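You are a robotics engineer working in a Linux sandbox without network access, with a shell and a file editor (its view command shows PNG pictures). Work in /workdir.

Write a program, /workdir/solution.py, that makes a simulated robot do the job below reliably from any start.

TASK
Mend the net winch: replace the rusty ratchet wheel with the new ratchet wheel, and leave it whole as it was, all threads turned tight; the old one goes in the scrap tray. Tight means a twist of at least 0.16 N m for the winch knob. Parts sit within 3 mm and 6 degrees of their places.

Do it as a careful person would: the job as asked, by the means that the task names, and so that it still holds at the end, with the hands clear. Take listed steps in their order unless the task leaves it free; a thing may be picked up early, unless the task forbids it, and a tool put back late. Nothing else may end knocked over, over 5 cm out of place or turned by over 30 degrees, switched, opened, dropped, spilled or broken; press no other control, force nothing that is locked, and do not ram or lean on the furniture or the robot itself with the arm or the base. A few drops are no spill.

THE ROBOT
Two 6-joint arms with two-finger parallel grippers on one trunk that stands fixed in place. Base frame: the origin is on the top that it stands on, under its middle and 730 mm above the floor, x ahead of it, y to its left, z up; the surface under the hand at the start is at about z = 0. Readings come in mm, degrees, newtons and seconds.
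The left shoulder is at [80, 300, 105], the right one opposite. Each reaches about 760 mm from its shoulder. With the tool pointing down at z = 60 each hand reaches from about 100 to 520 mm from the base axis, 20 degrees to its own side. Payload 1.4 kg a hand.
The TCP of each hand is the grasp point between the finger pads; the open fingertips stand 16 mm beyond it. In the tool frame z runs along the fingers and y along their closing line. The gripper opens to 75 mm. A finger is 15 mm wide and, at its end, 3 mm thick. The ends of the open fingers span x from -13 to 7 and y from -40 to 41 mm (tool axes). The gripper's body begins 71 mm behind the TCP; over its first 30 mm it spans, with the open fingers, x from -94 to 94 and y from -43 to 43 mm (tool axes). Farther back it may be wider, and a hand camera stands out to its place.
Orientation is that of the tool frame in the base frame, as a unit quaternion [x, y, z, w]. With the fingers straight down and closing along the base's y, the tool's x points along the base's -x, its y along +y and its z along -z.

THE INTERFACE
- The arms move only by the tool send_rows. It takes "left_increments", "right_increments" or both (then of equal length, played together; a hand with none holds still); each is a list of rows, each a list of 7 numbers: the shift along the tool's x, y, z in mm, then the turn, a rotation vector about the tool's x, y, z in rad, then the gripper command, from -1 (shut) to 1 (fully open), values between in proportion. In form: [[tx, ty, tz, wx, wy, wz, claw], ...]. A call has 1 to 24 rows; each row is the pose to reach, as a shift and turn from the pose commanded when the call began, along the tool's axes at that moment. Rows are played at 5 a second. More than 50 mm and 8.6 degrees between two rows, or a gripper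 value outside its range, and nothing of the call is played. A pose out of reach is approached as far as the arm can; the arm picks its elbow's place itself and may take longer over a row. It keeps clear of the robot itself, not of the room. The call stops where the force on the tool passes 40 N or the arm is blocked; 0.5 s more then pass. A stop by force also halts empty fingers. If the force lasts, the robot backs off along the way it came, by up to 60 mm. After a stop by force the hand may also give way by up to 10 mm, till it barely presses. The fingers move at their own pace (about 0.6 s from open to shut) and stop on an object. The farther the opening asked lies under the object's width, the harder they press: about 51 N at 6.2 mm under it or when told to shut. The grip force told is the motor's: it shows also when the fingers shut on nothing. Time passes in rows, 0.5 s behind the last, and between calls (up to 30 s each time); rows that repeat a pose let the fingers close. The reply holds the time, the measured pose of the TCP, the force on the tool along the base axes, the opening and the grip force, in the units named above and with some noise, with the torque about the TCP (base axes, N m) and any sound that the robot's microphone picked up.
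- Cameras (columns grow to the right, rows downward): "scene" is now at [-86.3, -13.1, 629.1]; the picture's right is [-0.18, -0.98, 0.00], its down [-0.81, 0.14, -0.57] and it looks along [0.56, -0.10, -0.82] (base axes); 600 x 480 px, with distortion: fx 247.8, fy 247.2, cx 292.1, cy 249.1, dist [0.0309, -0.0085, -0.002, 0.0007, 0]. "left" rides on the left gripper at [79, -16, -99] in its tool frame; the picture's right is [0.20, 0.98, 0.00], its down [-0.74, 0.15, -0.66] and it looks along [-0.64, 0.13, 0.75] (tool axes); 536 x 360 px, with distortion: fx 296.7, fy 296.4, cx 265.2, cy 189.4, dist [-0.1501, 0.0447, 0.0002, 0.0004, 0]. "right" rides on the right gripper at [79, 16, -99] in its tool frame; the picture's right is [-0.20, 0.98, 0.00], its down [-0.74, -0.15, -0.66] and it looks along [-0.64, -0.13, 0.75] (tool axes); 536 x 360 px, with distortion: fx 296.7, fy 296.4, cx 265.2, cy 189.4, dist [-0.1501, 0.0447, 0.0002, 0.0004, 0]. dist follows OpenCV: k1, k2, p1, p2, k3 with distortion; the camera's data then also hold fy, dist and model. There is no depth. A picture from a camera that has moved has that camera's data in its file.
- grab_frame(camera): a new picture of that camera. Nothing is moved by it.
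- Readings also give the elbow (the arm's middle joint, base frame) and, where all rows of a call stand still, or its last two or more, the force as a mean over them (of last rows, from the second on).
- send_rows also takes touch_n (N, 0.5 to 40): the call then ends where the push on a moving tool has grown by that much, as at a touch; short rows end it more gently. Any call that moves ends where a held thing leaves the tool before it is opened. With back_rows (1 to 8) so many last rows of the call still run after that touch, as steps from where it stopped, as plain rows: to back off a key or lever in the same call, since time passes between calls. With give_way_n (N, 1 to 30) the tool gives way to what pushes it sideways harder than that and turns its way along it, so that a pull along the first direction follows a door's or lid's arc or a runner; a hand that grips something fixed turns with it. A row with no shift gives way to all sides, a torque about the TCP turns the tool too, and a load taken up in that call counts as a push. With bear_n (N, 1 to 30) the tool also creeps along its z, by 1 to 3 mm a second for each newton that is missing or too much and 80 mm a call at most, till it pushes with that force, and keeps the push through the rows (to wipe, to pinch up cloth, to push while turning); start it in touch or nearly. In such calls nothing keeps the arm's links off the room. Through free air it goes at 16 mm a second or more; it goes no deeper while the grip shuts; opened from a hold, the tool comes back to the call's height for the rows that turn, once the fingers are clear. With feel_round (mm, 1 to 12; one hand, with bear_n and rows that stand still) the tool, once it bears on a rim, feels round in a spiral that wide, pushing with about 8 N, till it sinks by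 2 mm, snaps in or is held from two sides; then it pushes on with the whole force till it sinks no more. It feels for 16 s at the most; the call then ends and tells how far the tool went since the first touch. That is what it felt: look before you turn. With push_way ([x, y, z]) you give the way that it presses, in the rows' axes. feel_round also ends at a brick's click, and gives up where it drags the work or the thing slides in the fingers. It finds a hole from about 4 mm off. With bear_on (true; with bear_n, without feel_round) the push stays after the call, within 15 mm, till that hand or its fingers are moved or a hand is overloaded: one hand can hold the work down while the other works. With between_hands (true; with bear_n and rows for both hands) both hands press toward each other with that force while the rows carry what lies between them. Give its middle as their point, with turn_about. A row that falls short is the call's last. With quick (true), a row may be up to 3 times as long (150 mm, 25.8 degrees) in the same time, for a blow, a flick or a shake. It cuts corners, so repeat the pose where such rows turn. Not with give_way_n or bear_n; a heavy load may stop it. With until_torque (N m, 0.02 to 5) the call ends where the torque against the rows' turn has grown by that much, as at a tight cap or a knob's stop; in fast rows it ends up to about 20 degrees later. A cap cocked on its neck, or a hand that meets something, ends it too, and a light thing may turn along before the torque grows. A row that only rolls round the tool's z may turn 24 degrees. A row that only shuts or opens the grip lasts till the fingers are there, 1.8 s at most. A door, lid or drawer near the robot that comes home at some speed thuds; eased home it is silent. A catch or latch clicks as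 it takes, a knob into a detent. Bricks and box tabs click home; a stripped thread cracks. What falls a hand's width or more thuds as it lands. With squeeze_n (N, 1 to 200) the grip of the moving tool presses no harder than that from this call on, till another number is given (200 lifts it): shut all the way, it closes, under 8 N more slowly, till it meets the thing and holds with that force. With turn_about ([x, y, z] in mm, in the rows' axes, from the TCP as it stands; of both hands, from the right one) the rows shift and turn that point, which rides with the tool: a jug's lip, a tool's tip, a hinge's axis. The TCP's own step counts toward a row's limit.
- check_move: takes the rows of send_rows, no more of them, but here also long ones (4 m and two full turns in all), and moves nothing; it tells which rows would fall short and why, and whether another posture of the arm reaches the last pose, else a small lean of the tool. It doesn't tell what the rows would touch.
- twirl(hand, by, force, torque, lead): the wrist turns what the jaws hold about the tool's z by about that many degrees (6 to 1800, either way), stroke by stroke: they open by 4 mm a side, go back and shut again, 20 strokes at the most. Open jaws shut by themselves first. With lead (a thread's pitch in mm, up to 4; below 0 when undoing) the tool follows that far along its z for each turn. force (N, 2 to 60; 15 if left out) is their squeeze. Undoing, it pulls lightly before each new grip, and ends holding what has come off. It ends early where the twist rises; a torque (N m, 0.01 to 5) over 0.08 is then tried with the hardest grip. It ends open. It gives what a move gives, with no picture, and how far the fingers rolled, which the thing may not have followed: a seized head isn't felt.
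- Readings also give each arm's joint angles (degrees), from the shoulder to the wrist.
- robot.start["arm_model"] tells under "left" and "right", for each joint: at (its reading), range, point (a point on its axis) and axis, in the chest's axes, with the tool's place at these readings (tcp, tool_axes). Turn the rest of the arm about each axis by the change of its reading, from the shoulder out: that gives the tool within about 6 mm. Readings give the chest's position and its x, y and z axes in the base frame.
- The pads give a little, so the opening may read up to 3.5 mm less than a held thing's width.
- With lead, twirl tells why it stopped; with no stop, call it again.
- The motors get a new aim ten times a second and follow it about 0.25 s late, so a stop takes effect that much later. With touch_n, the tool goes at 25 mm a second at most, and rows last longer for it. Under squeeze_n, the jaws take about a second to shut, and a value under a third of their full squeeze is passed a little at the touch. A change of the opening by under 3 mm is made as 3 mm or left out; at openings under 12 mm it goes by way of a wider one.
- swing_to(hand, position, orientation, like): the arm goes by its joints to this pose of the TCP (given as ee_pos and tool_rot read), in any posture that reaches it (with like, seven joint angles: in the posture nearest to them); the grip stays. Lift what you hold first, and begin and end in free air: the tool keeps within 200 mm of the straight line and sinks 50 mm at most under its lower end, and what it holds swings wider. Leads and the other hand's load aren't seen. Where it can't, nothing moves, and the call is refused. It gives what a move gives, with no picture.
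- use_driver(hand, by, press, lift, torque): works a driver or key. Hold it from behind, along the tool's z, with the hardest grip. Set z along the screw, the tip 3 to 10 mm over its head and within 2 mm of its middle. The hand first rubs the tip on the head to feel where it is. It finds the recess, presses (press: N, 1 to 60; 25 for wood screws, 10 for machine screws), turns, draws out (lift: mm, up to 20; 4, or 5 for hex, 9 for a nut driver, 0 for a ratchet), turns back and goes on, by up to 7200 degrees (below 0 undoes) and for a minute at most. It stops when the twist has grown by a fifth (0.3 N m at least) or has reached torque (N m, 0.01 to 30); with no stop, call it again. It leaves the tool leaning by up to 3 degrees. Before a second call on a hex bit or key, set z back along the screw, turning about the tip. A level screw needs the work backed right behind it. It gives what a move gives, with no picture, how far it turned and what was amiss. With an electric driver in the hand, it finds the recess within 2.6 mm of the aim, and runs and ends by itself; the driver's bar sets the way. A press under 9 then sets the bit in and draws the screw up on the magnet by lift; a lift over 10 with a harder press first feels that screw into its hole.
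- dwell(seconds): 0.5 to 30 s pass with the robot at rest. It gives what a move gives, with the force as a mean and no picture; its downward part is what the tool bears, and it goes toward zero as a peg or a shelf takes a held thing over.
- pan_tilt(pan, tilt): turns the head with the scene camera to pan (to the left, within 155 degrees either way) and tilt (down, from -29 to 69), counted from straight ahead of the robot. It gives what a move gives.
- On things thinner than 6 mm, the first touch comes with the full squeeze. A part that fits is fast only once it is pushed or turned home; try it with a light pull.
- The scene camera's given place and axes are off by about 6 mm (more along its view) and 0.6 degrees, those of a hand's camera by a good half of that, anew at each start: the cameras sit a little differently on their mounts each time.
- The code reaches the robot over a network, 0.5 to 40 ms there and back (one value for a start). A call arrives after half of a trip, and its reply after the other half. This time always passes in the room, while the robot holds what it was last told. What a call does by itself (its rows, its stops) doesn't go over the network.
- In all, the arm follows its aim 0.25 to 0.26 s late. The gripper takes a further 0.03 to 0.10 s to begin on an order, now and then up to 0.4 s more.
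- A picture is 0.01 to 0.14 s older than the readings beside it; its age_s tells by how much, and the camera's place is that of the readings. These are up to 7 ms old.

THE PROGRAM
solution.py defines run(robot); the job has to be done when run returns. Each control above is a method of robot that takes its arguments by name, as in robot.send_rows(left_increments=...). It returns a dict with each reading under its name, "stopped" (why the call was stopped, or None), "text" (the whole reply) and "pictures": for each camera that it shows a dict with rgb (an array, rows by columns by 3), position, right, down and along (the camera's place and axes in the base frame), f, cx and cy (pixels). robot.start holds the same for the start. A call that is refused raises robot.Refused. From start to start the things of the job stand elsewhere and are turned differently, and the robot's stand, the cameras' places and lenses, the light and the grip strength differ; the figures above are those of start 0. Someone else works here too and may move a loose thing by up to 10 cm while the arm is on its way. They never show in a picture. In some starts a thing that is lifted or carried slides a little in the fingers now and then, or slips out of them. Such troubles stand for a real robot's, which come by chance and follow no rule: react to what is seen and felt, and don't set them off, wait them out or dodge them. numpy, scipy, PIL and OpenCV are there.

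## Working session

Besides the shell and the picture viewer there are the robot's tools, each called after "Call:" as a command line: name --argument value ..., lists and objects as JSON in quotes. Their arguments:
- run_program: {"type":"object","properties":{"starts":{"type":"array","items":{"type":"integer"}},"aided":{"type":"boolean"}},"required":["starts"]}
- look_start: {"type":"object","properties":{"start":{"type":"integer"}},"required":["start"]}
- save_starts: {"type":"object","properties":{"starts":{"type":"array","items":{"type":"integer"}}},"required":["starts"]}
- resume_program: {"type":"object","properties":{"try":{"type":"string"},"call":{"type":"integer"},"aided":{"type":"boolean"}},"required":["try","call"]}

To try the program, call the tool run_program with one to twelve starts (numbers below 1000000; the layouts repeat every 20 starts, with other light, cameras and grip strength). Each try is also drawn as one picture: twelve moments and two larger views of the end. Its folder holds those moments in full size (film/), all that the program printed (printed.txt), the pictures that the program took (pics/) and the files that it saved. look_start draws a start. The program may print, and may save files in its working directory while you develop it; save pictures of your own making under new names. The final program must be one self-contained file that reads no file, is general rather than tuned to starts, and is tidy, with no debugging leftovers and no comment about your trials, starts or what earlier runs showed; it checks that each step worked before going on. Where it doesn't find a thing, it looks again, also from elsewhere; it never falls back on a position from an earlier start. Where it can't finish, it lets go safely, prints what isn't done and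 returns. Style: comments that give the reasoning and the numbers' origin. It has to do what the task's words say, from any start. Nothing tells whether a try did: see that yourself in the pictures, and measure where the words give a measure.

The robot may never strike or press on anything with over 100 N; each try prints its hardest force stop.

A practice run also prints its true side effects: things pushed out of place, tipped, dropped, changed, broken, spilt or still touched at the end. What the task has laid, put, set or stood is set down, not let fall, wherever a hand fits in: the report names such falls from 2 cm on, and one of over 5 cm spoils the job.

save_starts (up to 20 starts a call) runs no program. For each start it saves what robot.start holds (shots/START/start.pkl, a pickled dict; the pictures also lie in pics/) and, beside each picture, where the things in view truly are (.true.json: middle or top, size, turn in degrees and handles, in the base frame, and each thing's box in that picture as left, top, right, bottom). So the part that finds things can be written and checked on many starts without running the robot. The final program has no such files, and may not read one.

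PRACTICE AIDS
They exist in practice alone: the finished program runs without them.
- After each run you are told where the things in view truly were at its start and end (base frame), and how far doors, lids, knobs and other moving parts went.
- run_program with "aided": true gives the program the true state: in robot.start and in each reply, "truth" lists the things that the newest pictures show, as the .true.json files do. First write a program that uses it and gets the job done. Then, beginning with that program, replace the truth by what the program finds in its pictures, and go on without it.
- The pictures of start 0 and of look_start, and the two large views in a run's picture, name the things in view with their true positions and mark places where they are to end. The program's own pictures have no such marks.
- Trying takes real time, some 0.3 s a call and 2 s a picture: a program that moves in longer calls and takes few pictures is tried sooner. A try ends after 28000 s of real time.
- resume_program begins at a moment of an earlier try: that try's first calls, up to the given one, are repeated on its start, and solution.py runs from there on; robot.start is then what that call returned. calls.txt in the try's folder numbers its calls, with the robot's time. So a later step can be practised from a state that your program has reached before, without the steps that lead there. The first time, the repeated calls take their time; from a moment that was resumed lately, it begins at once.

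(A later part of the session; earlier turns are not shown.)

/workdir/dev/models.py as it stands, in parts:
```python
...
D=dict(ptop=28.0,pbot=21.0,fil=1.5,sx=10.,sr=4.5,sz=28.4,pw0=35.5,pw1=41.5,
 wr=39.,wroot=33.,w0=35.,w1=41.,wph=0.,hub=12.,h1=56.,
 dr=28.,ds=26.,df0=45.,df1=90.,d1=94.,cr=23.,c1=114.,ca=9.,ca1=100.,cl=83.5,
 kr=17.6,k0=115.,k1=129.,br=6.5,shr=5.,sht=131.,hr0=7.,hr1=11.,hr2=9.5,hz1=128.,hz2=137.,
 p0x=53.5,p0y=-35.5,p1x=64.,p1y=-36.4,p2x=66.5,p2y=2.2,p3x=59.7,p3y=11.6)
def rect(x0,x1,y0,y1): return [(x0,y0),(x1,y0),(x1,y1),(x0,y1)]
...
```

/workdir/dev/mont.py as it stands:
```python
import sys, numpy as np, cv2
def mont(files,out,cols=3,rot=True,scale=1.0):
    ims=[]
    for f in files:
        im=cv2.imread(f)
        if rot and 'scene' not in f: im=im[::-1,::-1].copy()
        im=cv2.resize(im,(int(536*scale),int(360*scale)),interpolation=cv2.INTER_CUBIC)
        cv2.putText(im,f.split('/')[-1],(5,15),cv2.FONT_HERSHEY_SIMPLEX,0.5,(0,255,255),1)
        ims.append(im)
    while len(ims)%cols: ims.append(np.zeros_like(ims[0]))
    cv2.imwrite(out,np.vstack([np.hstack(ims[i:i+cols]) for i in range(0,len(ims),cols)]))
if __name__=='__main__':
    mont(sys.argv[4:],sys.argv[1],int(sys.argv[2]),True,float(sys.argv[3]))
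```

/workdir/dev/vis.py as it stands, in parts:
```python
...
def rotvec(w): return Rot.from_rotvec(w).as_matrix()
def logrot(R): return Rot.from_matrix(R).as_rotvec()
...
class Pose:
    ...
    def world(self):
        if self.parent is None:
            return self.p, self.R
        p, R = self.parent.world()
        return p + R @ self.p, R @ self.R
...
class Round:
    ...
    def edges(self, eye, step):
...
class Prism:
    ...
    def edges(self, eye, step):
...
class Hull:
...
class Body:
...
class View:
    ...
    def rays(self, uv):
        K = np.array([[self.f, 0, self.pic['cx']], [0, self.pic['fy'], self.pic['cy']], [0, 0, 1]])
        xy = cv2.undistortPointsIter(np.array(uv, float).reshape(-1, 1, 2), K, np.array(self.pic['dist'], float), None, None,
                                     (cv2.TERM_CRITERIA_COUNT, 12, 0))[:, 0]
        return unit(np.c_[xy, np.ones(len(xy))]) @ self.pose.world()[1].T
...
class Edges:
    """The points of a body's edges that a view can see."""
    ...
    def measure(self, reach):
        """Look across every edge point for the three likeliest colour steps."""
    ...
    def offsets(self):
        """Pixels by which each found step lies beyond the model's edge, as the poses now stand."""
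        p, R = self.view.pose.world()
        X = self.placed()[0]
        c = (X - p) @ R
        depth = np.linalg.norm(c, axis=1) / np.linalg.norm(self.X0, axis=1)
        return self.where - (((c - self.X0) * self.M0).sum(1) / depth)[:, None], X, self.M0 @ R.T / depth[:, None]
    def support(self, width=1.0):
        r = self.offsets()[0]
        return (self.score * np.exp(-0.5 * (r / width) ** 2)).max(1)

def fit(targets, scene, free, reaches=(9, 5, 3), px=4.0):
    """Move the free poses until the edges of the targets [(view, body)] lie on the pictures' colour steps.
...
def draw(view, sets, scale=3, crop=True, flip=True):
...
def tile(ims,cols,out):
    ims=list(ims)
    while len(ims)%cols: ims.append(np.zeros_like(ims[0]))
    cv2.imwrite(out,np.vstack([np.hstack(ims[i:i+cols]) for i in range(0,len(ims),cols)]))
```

Call:
run_program --starts '[0]' --aided true

```text
start 0: the program ran to its end; ended at 42 s after 43 calls; force stops 0; side effects: none; picture: runs/005_start0/film.png
truly, at the start (base frame, mm): winch plate middle [287.0, -66.0, 71.0], turned -100.0 degrees; new ratchet wheel middle [230.0, -341.0, 21.0], turned -134.0 degrees; strap drum middle [290.0, -46.0, 77.0], turned -100.0 degrees; winch crank middle [284.0, -81.0, 117.0], turned -100.0 degrees; winch knob middle [290.0, -46.0, 122.0], turned -100.0 degrees; rusty ratchet wheel middle [290.0, -46.0, 45.0], turned -100.0 degrees; winch scrap top [283.0, 124.0, 15.0], turned -89.0 degrees; blue lead middle [383.0, 370.0, 3.0]; yellow lead middle [383.0, 430.0, 3.0]; blue plug middle [213.0, 354.0, 7.0], turned 90.0 degrees; winch repair board middle [337.0, -120.0, 5.0], turned -89.0 degrees; blue plug middle [213.0, 386.0, 7.0], turned 90.0 degrees; red lead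 middle [383.0, 490.0, 3.0]; scrap tray middle [283.0, 124.0, 25.0], turned -89.0 degrees; winch leaflet middle [623.0, -134.0, 133.0], turned -89.0 degrees; red plug middle [213.0, 506.0, 7.0], turned 90.0 degrees
truly, at the end (base frame, mm): winch plate middle [287.0, -66.0, 71.0], turned -100.0 degrees; new ratchet wheel middle [230.0, -341.0, 21.0], turned -134.0 degrees; strap drum middle [290.0, -46.0, 77.0], turned -100.0 degrees; winch crank middle [284.0, -81.0, 117.0], turned -100.0 degrees; winch knob middle [290.0, -46.0, 122.0], turned -100.0 degrees; rusty ratchet wheel middle [290.0, -46.0, 45.0], turned -100.0 degrees; winch scrap top [283.0, 124.0, 15.0], turned -89.0 degrees; scrap tray middle [283.0, 124.0, 25.0], turned -89.0 degrees; winch repair board middle [337.0, -120.0, 5.0], turned -89.0 degrees; winch leaflet middle [623.0, -134.0, 133.0], turned -89.0 degrees; blue plug middle [213.0, 354.0, 7.0], turned 90.0 degrees; blue plug middle [213.0, 386.0, 7.0], turned 90.0 degrees; blue lead middle [383.0, 370.0, 3.0]; yellow plug middle [213.0, 414.0, 7.0], turned 90.0 degrees; yellow lead middle [383.0, 430.0, 3.0]; yellow plug middle [213.0, 446.0, 7.0], turned 90.0 degrees
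 75.0 0.0
 right p [ 223.3 -332.2   86.7] err [ 0.5  1.9 16.7] rot [ 3.4 11.8  1.2] F [-1.8  0.7 -2. ] T [ 0.06 -0.04  0.05] q [-13.9 -10.8 123.5  70.9  94.4  28.3] dq [  0.43  11.97 -10.78  11.15  -0.47  -0.59] open 75.0 0.1
 right p [ 228.2 -342.    75.3] err [-1.8 -1.  20.3] rot [ 2.7 12.5 -0.7] F [ 2.  -0.2  1.9] T [-0.02  0.1  -0.05] q [-13.5 -23.5 133.6  57.7  90.6   0.5] dq [  0.11  13.11 -12.61  12.29   0.61   0.52] open 75.0 0.1
 right p [ 276.4 -310.1  201.1] err [ 26.4 -10.1  11.1] rot [ 2.3 10.8 -1.1] F [-3.6 -0.6 -2.9] T [-0.07 -0.06 -0.04] q [-4.1 -8.1 93.6 85.5 87.4 -2.4] dq [ -4.05  16.08 -14.67   9.59  -2.58  -2.35] open 75.0 0.1
 left p [299.1 248.5 191.7] err [-0.9 -1.5  1.7] rot [-0.4  0.5 -0.9] F [ 3.2 -0.6  3.8] T [-0.05  0.09 -0.09] q [ 12.5 -12.2  99.8  73.2  93.5  11.1] dq [-0.07  0.38 -0.85  0.83 -0.77 -0.74] open 75.0 0.0
 left p [237.6 162.4 134.2] err [1.7 1.2 4.2] rot [ 0.3 -0.7  0.9] F [0.  0.2 2.7] T [0.08 0.05 0.05] q [ 38.1  -5.7 107.2  73.1  90.7   0.7] dq [-0.18 -0.25 -0.82  0.67  0.7   0.7 ] open 75.0 0.0
 left p [213.2 180.8 101.3] err [0.8 1.  1.3] rot [0.6 0.3 0.6] F [ 3.  -0.2  2.5] T [ 0.05  0.03 -0.02] q [ 38.2 -21.1 126.3  60.4  90.4   0.4] dq [-0.08  0.6  -0.74  0.75  0.4   0.4 ] open 75.0 0.0
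 left p [221.3 134.5 118.4] err [-2.3  1.9 -1.6] rot [-0.3  0.2 -0.4] F [-1.4  3.1 -3.3] T [-0.01 -0.03 -0.09] q [ 43.4  -8.7 113.2  67.3  95.3  34.4] dq [-0.19 -0.65  0.95 -0.31 -0.46 -0.5 ] open 75.0 0.1
 left p [302.9 251.1 206.2] err [ 2.9  1.1 -3.8] rot [0.4 0.3 1.4] F [ 1.  -0.4 -2.2] T [ 0.   -0.07  0.06] q [  8.1 -19.1 103.5  67.7  80.4 -18.1] dq [ 0.3   0.48  0.43 -0.69  1.29  1.36] open 75.0 0.1
 right p [316.4 -58.7 216.7] err [ 26.4 -12.7  16.7] rot [ 1.9 12.1 -0.1] F [-4.6 -2.9 -3.8] T [-0.07  0.    0.05] q [39.6 15.8 64.9 82.7 85.5 12.1] dq [ -9.9   11.13 -18.37  14.36 -12.61  -5.69] open 75.0 0.1
 left p [278.4  66.1 225.5] err [-1.6  6.1 -4.5] rot [1.  0.8 1.3] F [-3.7  2.5 -4. ] T [0.1  0.05 0.11] q [ 41.3  -4.7  88.9  66.5  72.3 -27.5] dq [-0.45 -0.42  1.01  0.46  0.63  0.73] open 75.0 0.0
 right p [318.3 -52.5 212.5] err [28.3 -6.5 12.5] rot [ 1.4 12.8 -0.9] F [3.5 3.2 4.5] T [-0.11  0.06 -0.04] q [ 34.5   9.4  76.7  72.   63.3 -25.5] dq [ -8.85  13.01 -17.94  15.07 -11.79  -3.15] open 75.0 0.1
 right p [319.  -54.6 218.4] err [29.  -8.6 18.4] rot [ 3.5 11.7  0.3] F [-2.9 -5.1 -5.5] T [ 0.03 -0.02  0.07] q [ 45.2  11.5  70.3  78.9 103.9  43.6] dq [-10.86   8.35 -16.16   9.86 -14.51  -7.  ] open 38.1 0.1
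```

```bash
cd /workdir; head -16 runs/005_start0/printed.txt | cut -c1-330; python3 dev/mont.py pics/m.png 4 0.75 $(ls runs/005_start0/pics/*.png | grep -v /000_)
```

```text
 right p [ 329.1 -326.7   98. ] err [-0.9  3.3 -2. ] rot [ 0.6  1.3 -0.3] F [4.8 0.1 1.5] T [ 0.05  0.05 -0.03] q [-5.1 10.7 99.3 71.4 89.6 -4.7] dq [ 0.39  0.96 -0.43  0.86 -0.4   0.79] open 75.0 0.1
 right p [ 329.9 -326.6   97.9] err [-0.1  3.4 -2.1] rot [ 0.5  1.1 -0.2] F [5.9 1.  1.8] T [ 0.04  0.06 -0.06] q [-5.1 10.7 99.3 71.2 89.6 -4.9] dq [ 0.39  0.96 -0.43  0.66 -0.4   0.59] open 75.0 0.1
 right p [ 329.9 -326.8   97.9] err [-0.1  3.2 -2.1] rot [ 0.5  1.1 -0.2] F [4.  0.4 1.2] T [0.05 0.05 0.03] q [-5.1 10.7 99.3 71.2 89.7 -4.9] dq [ 0.39  0.96 -0.43  0.66 -0.3   0.59] open 56.0 0.0
 right p [ 329.8 -326.7   97.9] err [-0.2  3.3 -2.1] rot [ 0.5  1.1 -0.2] F [5.5 2.  1.8] T [ 0.01  0.04 -0.03] q [-5.1 10.7 99.3 71.2 89.6 -4.9] dq [ 0.39  0.96 -0.43  0.66 -0.4   0.59] open 38.1 0.0
 right p [ 329.8 -326.9   97.9] err [-0.2  3.1 -2.1] rot [ 0.5  1.1 -0.2] F [4.  0.3 1. ] T [ 0.04  0.03 -0.05] q [-5.1 10.7 99.3 71.2 89.7 -4.9] dq [ 0.39  0.96 -0.43  0.66 -0.3   0.59] open 19.0 0.0
 right p [ 329.8 -326.9   97.9] err [-0.2  3.1 -2.1] rot [ 0.5  1.1 -0.2] F [ 4.5  1.1 -0.1] T [ 0.03  0.04 -0.01] q [-5.1 10.7 99.3 71.2 89.6 -4.9] dq [ 0.39  0.96 -0.43  0.66 -0.4   0.59] open 0.0 39.5
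 right p [ 329.8 -327.    97.9] err [-0.2  3.  -2.1] rot [ 0.5  1.1 -0.3] F [4.5 0.  1.7] T [ 0.02  0.08 -0.07] q [-5.2 10.7 99.3 71.2 89.6 -4.9] dq [ 0.29  0.96 -0.43  0.66 -0.4   0.59] open 75.0 0.1
 right p [ 206.2 -334.9   91.6] err [ 5.4 -0.9  1.6] rot [-0.  -0.9  0.8] F [2.3 1.2 2.2] T [-0.03 -0.08 -0.01] q [-13.4 -22.8 129.6  67.3  89.8  -0.6] dq [ 0.21  0.35 -0.64 -0.61 -0.19 -0.58] open 75.0 0.0
   NOTE right hand out of reach, approached as far as the arm can : row 1 (row 1: the arm would meet the robot's body; short by 4.0 mm and 2.0 degrees)
 right p [ 200.7 -333.6   89.2] err [-0.1  0.4 29.2] rot [ 2.9 12.4  0.6] F [ 6.3 -2.8 10.3] T [0.67 1.88 0.1 ] q [-13.4 -25.6 131.7  66.6  89.9  -0.5] dq [  0.21  13.86 -13.36  12.19  -0.09  -0.47] open 75.0 0.0
 right p [ 219.3 -346.4   87. ] err [-1.1 -2.6 17. ] rot [ 2.5 11.5 -1.1] F [-3.5 -0.2 -2.1] T [-0.06 -0.04 -0.08] q [-13.5 -11.4 123.8  70.7  85.5 -28.5] dq [ -0.62  11.37 -10.48  10.95   0.38   0.43] open 75.0 0.0
 right p [ 223.3 -332.2   86.7] err [ 0.5  1.9 16.7] rot [ 3.4 11.8  1.2] F [-1.8  0.7 -2. ] T [ 0.06 -0.04  0.05] q [-13.9 -10.8 123.5  70.9  94.4  28.3] dq [  0.43  11.97 -10.78  11.15  -0.47  -0.59] open 75.0 0.1
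 right p [ 228.2 -342.    75.3] err [-1.8 -1.  20.3] rot [ 2.7 12.5 -0.7] F [ 2.  -0.2  1.9] T [-0.02  0.1  -0.05] q [-13.5 -23.5 133.6  57.7  90.6   0.5] dq [  0.11  13.11 -12.61  12.29   0.61   0.52] open 75.0 0.1
 right p [ 276.4 -310.1  201.1] err [ 26.4 -10.1  11.1] rot [ 2.3 10.8 -1.1] F [-3.6 -0.6 -2.9] T [-0.07 -0.06 -0.04] q [-4.1 -8.1 93.6 85.5 87.4 -2.4] dq [ -4.05  16.08 -14.67   9.59  -2.58  -2.35] open 75.0 0.1
 left p [299.1 248.5 191.7] err [-0.9 -1.5  1.7] rot [-0.4  0.5 -0.9] F [ 3.2 -0.6  3.8] T [-0.05  0.09 -0.09] q [ 12.5 -12.2  99.8  73.2  93.5  11.1] dq [-0.07  0.38 -0.85  0.83 -0.77 -0.74] open 75.0 0.0
 left p [237.6 162.4 134.2] err [1.7 1.2 4.2] rot [ 0.3 -0.7  0.9] F [0.  0.2 2.7] T [0.08 0.05 0.05] q [ 38.1  -5.7 107.2  73.1  90.7   0.7] dq [-0.18 -0.25 -0.82  0.67  0.7   0.7 ] open 75.0 0.0
```

View /workdir/pics/m.png

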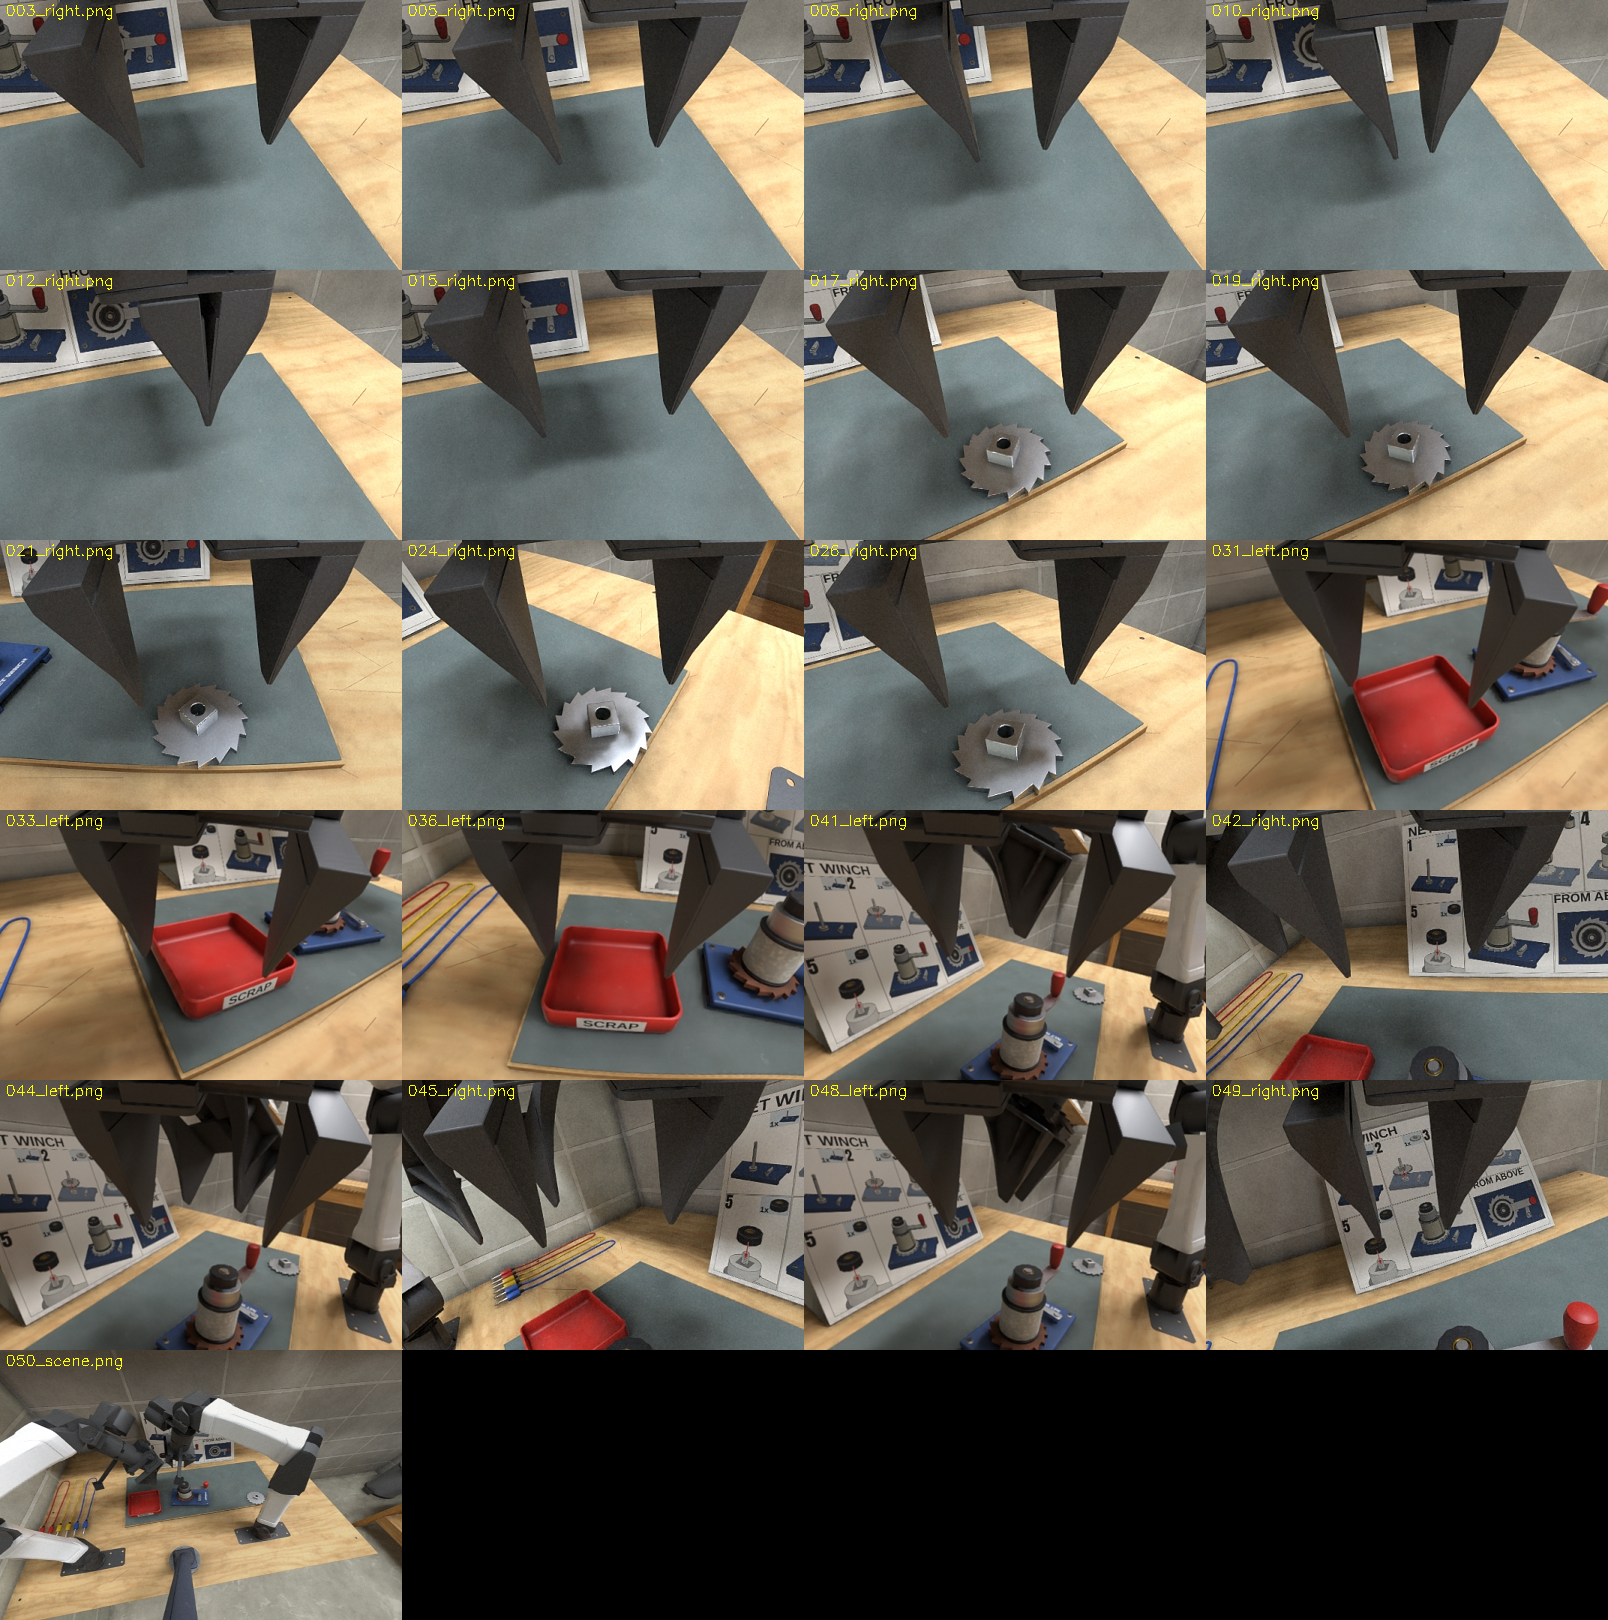

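```bash
cd /workdir; python3 -c "
import cv2,numpy as np
def c(f,x0,y0,x1,y1,s):
    im=cv2.imread('runs/005_start0/pics/'+f)[::-1,::-1][y0:y1,x0:x1]
    im=(255*np.clip(im/200.,0,1)**0.7).astype(np.uint8)
    return cv2.resize(im,None,fx=s,fy=s,interpolation=cv2.INTER_CUBIC)
a=c('024_right.png',0,0,536,240,3)
b=np.hstack([c('012_right.png',150,0,400,240,3),c('041_left.png',170,0,456,240,3)])
cv2.imwrite('pics/m.png',np.vstack([a,b]))
"
```

```text
(no output)
```

View /workdir/pics/m.png

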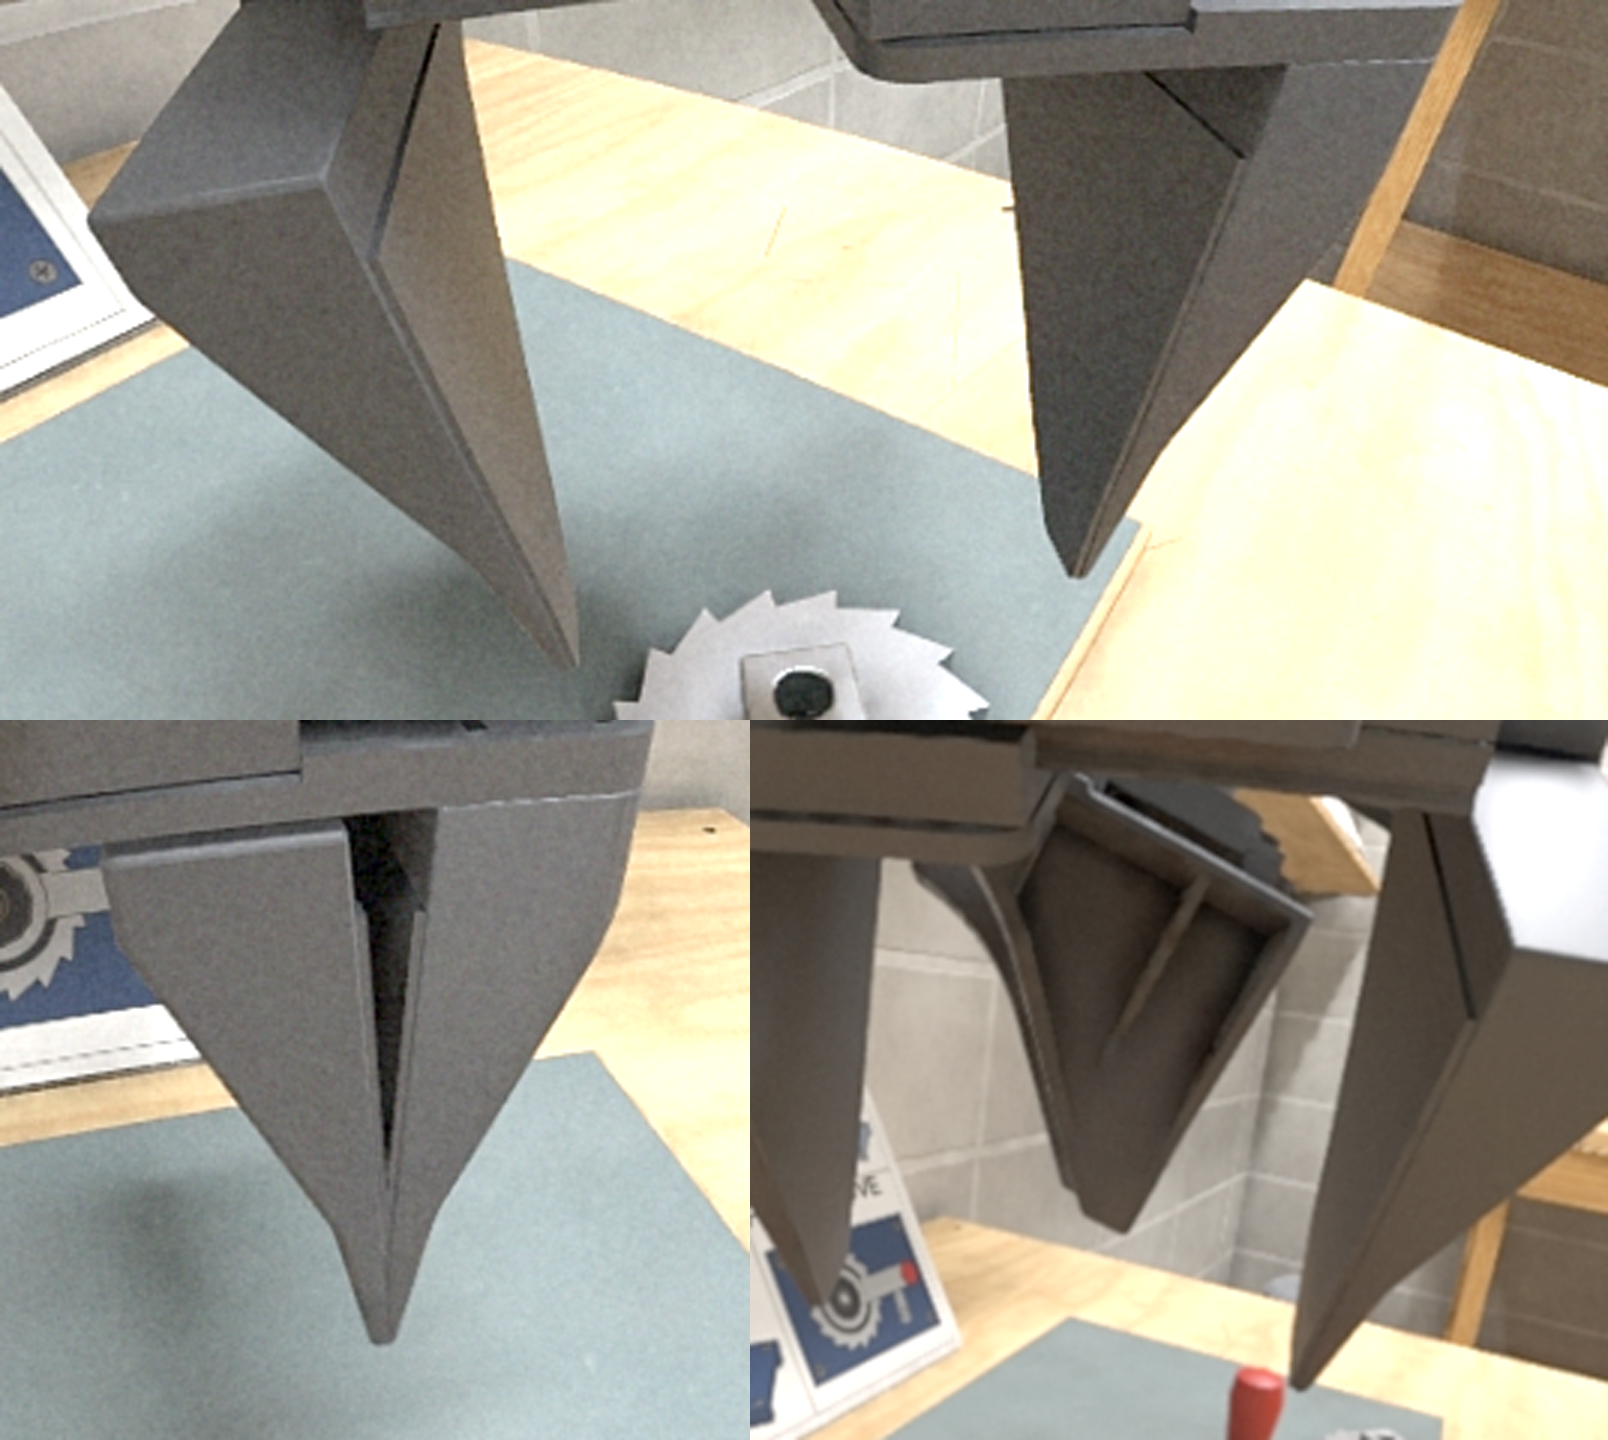

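```bash
cd /workdir; cat > dev/t3.py <<'EOF'
import pickle,sys,time; sys.path.insert(0,'dev')
from models import *
np.set_printoptions(suppress=True,linewidth=200,precision=2)
log=pickle.load(open('runs/005_start0/log.pkl','rb'))
g=[l for l in log if l[0]=='grab']
l=g[0]; pic=l[5]['pictures']['right']; st=l[5]['state']
Rt=Rot.from_quat(st['right_tool_rot']).as_matrix(); pt=np.array(st['right_ee_pos'])
R0=Rot.from_matrix(np.array([pic['right'],pic['down'],pic['along']]).T).as_matrix()
cam=Pose((pic['position']-pt)@Rt,Rt.T@R0); print(cam.p,cam.R.T)
for side in ('left','right'):
    ps=[];Rs=[]
    for i in range(20):
        s=pickle.load(open(f'shots/{i}/start.pkl','rb')); pc=s['pictures'][side]
        Rt=Rot.from_quat(s[side+'_tool_rot']).as_matrix(); ps.append((pc['position']-np.array(s[side+'_ee_pos']))@Rt); Rs.append(Rt.T@np.array([pc['right'],pc['down'],pc['along']]).T)
    print(side,np.mean(ps,0),np.std(ps,0),np.round(np.mean(Rs,0).T,4).tolist(),np.std(Rs,0).max(), pc['f'],pc['cx'],pc['cy'],pc['dist'])
v=View(pic,cam)
def ray(a,b,x0): return v.rays([[535-(x0+(a+.5)/3-.5),359-((b+.5)/3-.5)]])[0]
for n,sg,o,c in [('V1',1,(90,218),(106,138)),('V2',1,(325,178),(345,108)),('V3',1,(142,302),(120,225)),('V4',1,(462,557),(330,502)),('V5',1,(563,667),(372,623)),('V6',1,(578,665),(385,623)),('V7',1,(380,262),(362,185)),
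    ('U1',-1,(1087,575),(394,622)),('U2',-1,(1170,440),(440,485)),('U3',-1,(1345,243),(615,205)),('U4',-1,(1245,160),(420,190)),('U5',-1,(1283,65),(437,92)),('U6',-1,(1430,58),(640,72))]:
    d1,d2=ray(*o,0),ray(*c,150)
    t,res,_,_=np.linalg.lstsq(np.c_[d1,-d2],np.array([0,sg*37.5,0]),rcond=None)
    print(n,cam.p+t[1]*d2,np.sqrt(res))
for n,y,o in [('far tip',-37.5,(1045,522)),('near tip',-37.5,(1070,577)),('far edge',-39,(1003,80)),('far edgeL',39,(462,25)),('far tipL',37.5,(577,610))]:
    d=ray(*o,0); print(n,cam.p+d*(y-cam.p[1])/d[1])
EOF
python3 dev/t3.py
```

```text
[  79.69   15.3  -100.61] [[-0.2   0.98 -0.  ]
 [-0.74 -0.15 -0.66]
 [-0.64 -0.13  0.75]]
left [  78.77  -16.71 -100.04] [0.15 0.15 0.17] [[0.2024, 0.9793, 0.0001], [-0.739, 0.1528, -0.6561], [-0.6426, 0.1327, 0.7547]] 0.0010800225375425718 296.7 265.2 189.4 [-0.15  0.04  0.    0.    0.  ]
right [  79.6    15.39 -100.43] [0.35 0.16 0.27] [[-0.2027, 0.9792, -0.0004], [-0.7387, -0.1532, -0.6564], [-0.6428, -0.1328, 0.7544]] 0.0012853247308667153 296.7 265.2 189.4 [-0.15  0.04  0.    0.    0.  ]
V1 [ 10.33  21.57 -68.96] [0.79]
V2 [ 10.62   2.37 -69.49] [0.94]
V3 [  9.67  21.93 -60.72] [1.]
V4 [ 10.42   4.75 -21.87] [0.7]
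V5 [ 9.08 -0.91  7.37] [0.13]
V6 [ 8.86 -2.91  8.28] [0.13]
V7 [  9.83   0.8  -61.97] [1.84]
U1 [11.15 -3.64  4.92] [0.51]
U2 [ 10.8   -8.58 -22.34] [0.31]
U3 [  3.38 -27.55 -53.59] [6.7]
U4 [ 11.26  -4.06 -61.74] [0.2]
U5 [ 10.8   -5.22 -70.3 ] [0.76]
U6 [  8.2  -24.55 -69.91] [0.48]
far tip [  1.34 -37.5    2.32]
near tip [ 11.73 -37.5    2.81]
far edge [-42.88 -39.   -47.38]
far edgeL [-65.58  39.   -54.25]
far tipL [-14.25  37.5   26.19]
```

```bash
cd /workdir; cat > dev/shapefit.py <<'EOF'
from vis import *
def shapefit(D,keys,items,free,iters=8,reach=4,px=3.0,sig=3.0,verbose=True):
    """items: list of (view, [(maker(D)->solids, pose, is_target)])"""
    poses=list(free); start=[(q.p.copy(),q.R.copy()) for q in poses]; n=6*len(poses); D0=dict(D)
    prior=np.concatenate([np.r_[np.ones(3)/free[q][0],np.ones(3)/np.radians(free[q][1])] for q in poses]+[np.ones(len(keys))/sig])
    for it in range(iters):
        width=max(0.8,reach/2*0.75**it)
        off=np.concatenate([np.r_[p-q.p,logrot(R@q.R.T)] for q,(p,R) in zip(poses,start)]+[[D0[k]-D[k] for k in keys]])
        H,g=np.diag(prior**2),prior**2*off; allsets=[]
        for view,spec in items:
            scene=[Body(mk(D),pose) for mk,pose,_ in spec]
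            for body,(mk,pose,tg) in zip(scene,spec):
                if not tg: continue
                e=Edges(view,body,scene,px)
                if len(e.P)<3: continue
                e.measure(reach); allsets.append(e)
                r,X,M=e.offsets()
                w=e.score*np.exp(-0.5*(r/width)**2); w=w/(w.sum(1,keepdims=True)+0.25)*e.weight[:,None]/(2*width)**2
                J=np.zeros((len(X),n+len(keys)))
                for sign,chain in ((1,pose.chain()),(-1,view.pose.chain())):
                    for q in chain:
                        if q in free:
                            axes,k=q.parent.world()[1] if q.parent else np.eye(3),6*poses.index(q)
                            J[:,k:k+6]+=sign*np.c_[M@axes,np.cross(X-q.world()[0],M)@axes]
                p,R=pose.world(); local=(view.pose.world()[0]-p)@R
                steps=[px*np.linalg.norm(local-s.centre)/view.f for s in body.solids]
                def allp(solids): return np.concatenate([x[0] for s,st in zip(solids,steps) if s.weight for x in s.edges(local,st)])
                P0=allp(body.solids)
                from scipy.spatial import cKDTree
                idx=cKDTree(P0).query(e.P)[1]
                for j,k in enumerate(keys):
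                    class Rec(dict):
                        used=False
                        def __getitem__(s,x):
                            if x==k: s.used=True
                            return dict.__getitem__(s,x)
                    D1=Rec(D); D1[k]=D[k]+1e-4; sol=mk(D1)
                    if not D1.used: continue
                    P1=allp(sol)
                    if len(P1)!=len(P0): continue
                    dP=(P1-P0)[idx]
                    if np.abs(dP).max()>0.02: dP=P1[cKDTree(P1).query(e.P)[1]]-e.P; dP[np.abs(dP).max(1)>0.02]=0
                    J[:,n+j]=((dP@R.T)*M).sum(1)/1e-4
                H+=J.T@(J*w.sum(1)[:,None]); g+=J.T@(w*r).sum(1)
        d=np.linalg.solve(H,g)*1.3
        for q,x in zip(poses,d[:n].reshape(-1,6)): q.p,q.R=q.p+x[:3],rotvec(x[3:])@q.R
        for k,x in zip(keys,d[n:]): D[k]+=x
    sd=np.sqrt(np.diag(np.linalg.inv(H)))[n:]
    if verbose:
        print('support',np.mean(np.concatenate([e.support() for e in allsets])))
        print(', '.join('%s=%.2f(%.2f)'%(k,D[k],s) for k,s in zip(keys,sd)))
    return allsets
def campose(pic): return Pose(pic['position'],Rot.from_matrix(np.array([pic['right'],pic['down'],pic['along']]).T).as_matrix())
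EOF
cat >> dev/models.py <<'EOF'
MOUNT={'left':([78.8,-16.7,-100.0],[[0.2024,0.9793,0.0001],[-0.739,0.1528,-0.6561],[-0.6426,0.1327,0.7547]]),
       'right':([79.6,15.4,-100.4],[[-0.2027,0.9792,-0.0004],[-0.7387,-0.1532,-0.6564],[-0.6428,-0.1328,0.7544]])}
def mount(side,parent=None): return Pose(MOUNT[side][0],Rot.from_matrix(np.array(MOUNT[side][1]).T).as_matrix(),parent)
D.update(fxn=7.,fzt=16.,fxt=-3.,ft0=2.2,fzk=-13.,ft1=6.5,fzu=-51.,ft2=23.5,fzb=-60.,fxb=-50.,fg=0.035,fy0=0.,fxn2=7.,ft3=23.5)
def fingers(D,opening):
    out=[]
    for sg in (1,-1):
        def ring(z,t):
            k=(D['fzt']-z)/(D['fzt']-D['fzb']); xf=D['fxt']+k*(D['fxb']-D['fxt']); xn=D['fxn']+k*(D['fxn2']-D['fxn'])
            return [(x,sg*(opening/2+D['fy0']+y),z) for x in (xn,xf) for y in (D['fg']*(D['fzt']-z),t)]
        out+=[Hull(ring(D['fzt'],D['ft0'])+ring(D['fzk'],D['ft1']),'finger'),Hull(ring(D['fzk'],D['ft1'])+ring(D['fzu'],D['ft2'])+ring(D['fzb'],D['ft3']),'finger')]
    return out
def palm(D): return [Prism(rect(-50,22,-95,95),-85,-62,'finger',weight=0)]
EOF
cat > dev/t4.py <<'EOF'
import pickle,sys,time; sys.path.insert(0,'dev')
from models import *; from shapefit import *
np.set_printoptions(suppress=True,linewidth=200,precision=2)
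log=pickle.load(open('runs/005_start0/log.pkl','rb'))
g=[l for l in log if l[0]=='grab']
tool=Pose(); cams={s:mount(s,tool) for s in ('left','right')}
cams['right'].p+=[-3.5,1.5,9]
items=[]
for i in (0,1,2,3,8,9,11,12,13):
    l=g[i]; op=l[5]['state'][l[1]+'_opening']
    items.append((View(l[5]['pictures'][l[1]],cams[l[1]]),[(lambda D,op=op:fingers(D,op),tool,True)]))
for s in cams:
    tg=[(v,Body(sp[0][0](D),tool)) for v,sp in items if v.pose is cams[s] ][:1]
    fit(tg,[tg[0][1]],{cams[s]:(5,0.3)},reaches=(20,14,9,5,3))
sets=shapefit(D,'fxt ft0 fzk ft1 fzu ft2 fzb fxb fg fy0 fxn2 ft3'.split(),items,{c:(8,0.35) for c in cams.values()},iters=25,reach=6)
for s,c in cams.items(): print(s,c.p-mount(s).p,np.degrees(logrot(c.R@mount(s).R.T)))
tile([draw(items[i][0],sets,1,crop=False) if 0 else cv2.resize(draw(items[i][0],sets,2,crop=False)[:480],None,fx=.75,fy=.75,interpolation=cv2.INTER_AREA) for i in (0,2,3,5,6,8)],2,'pics/m.png')
pickle.dump(D,open('dev/Df.pkl','wb'))
EOF
python3 dev/t4.py
```

```text
support 0.41298296614702334
fxt=-8.65(0.43), ft0=2.91(0.16), fzk=-8.80(0.45), ft1=7.11(0.18), fzu=-52.77(0.60), ft2=25.42(0.29), fzb=-60.21(0.39), fxb=-53.14(0.57), fg=0.01(0.00), fy0=-0.08(0.11), fxn2=6.87(0.41), ft3=25.69(0.18)
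left [ 3.81 -0.11 -0.75] [-0.18 -0.19 -0.41]
right [-1.5   2.23  7.3 ] [-0.47 -0.21  0.36]
```

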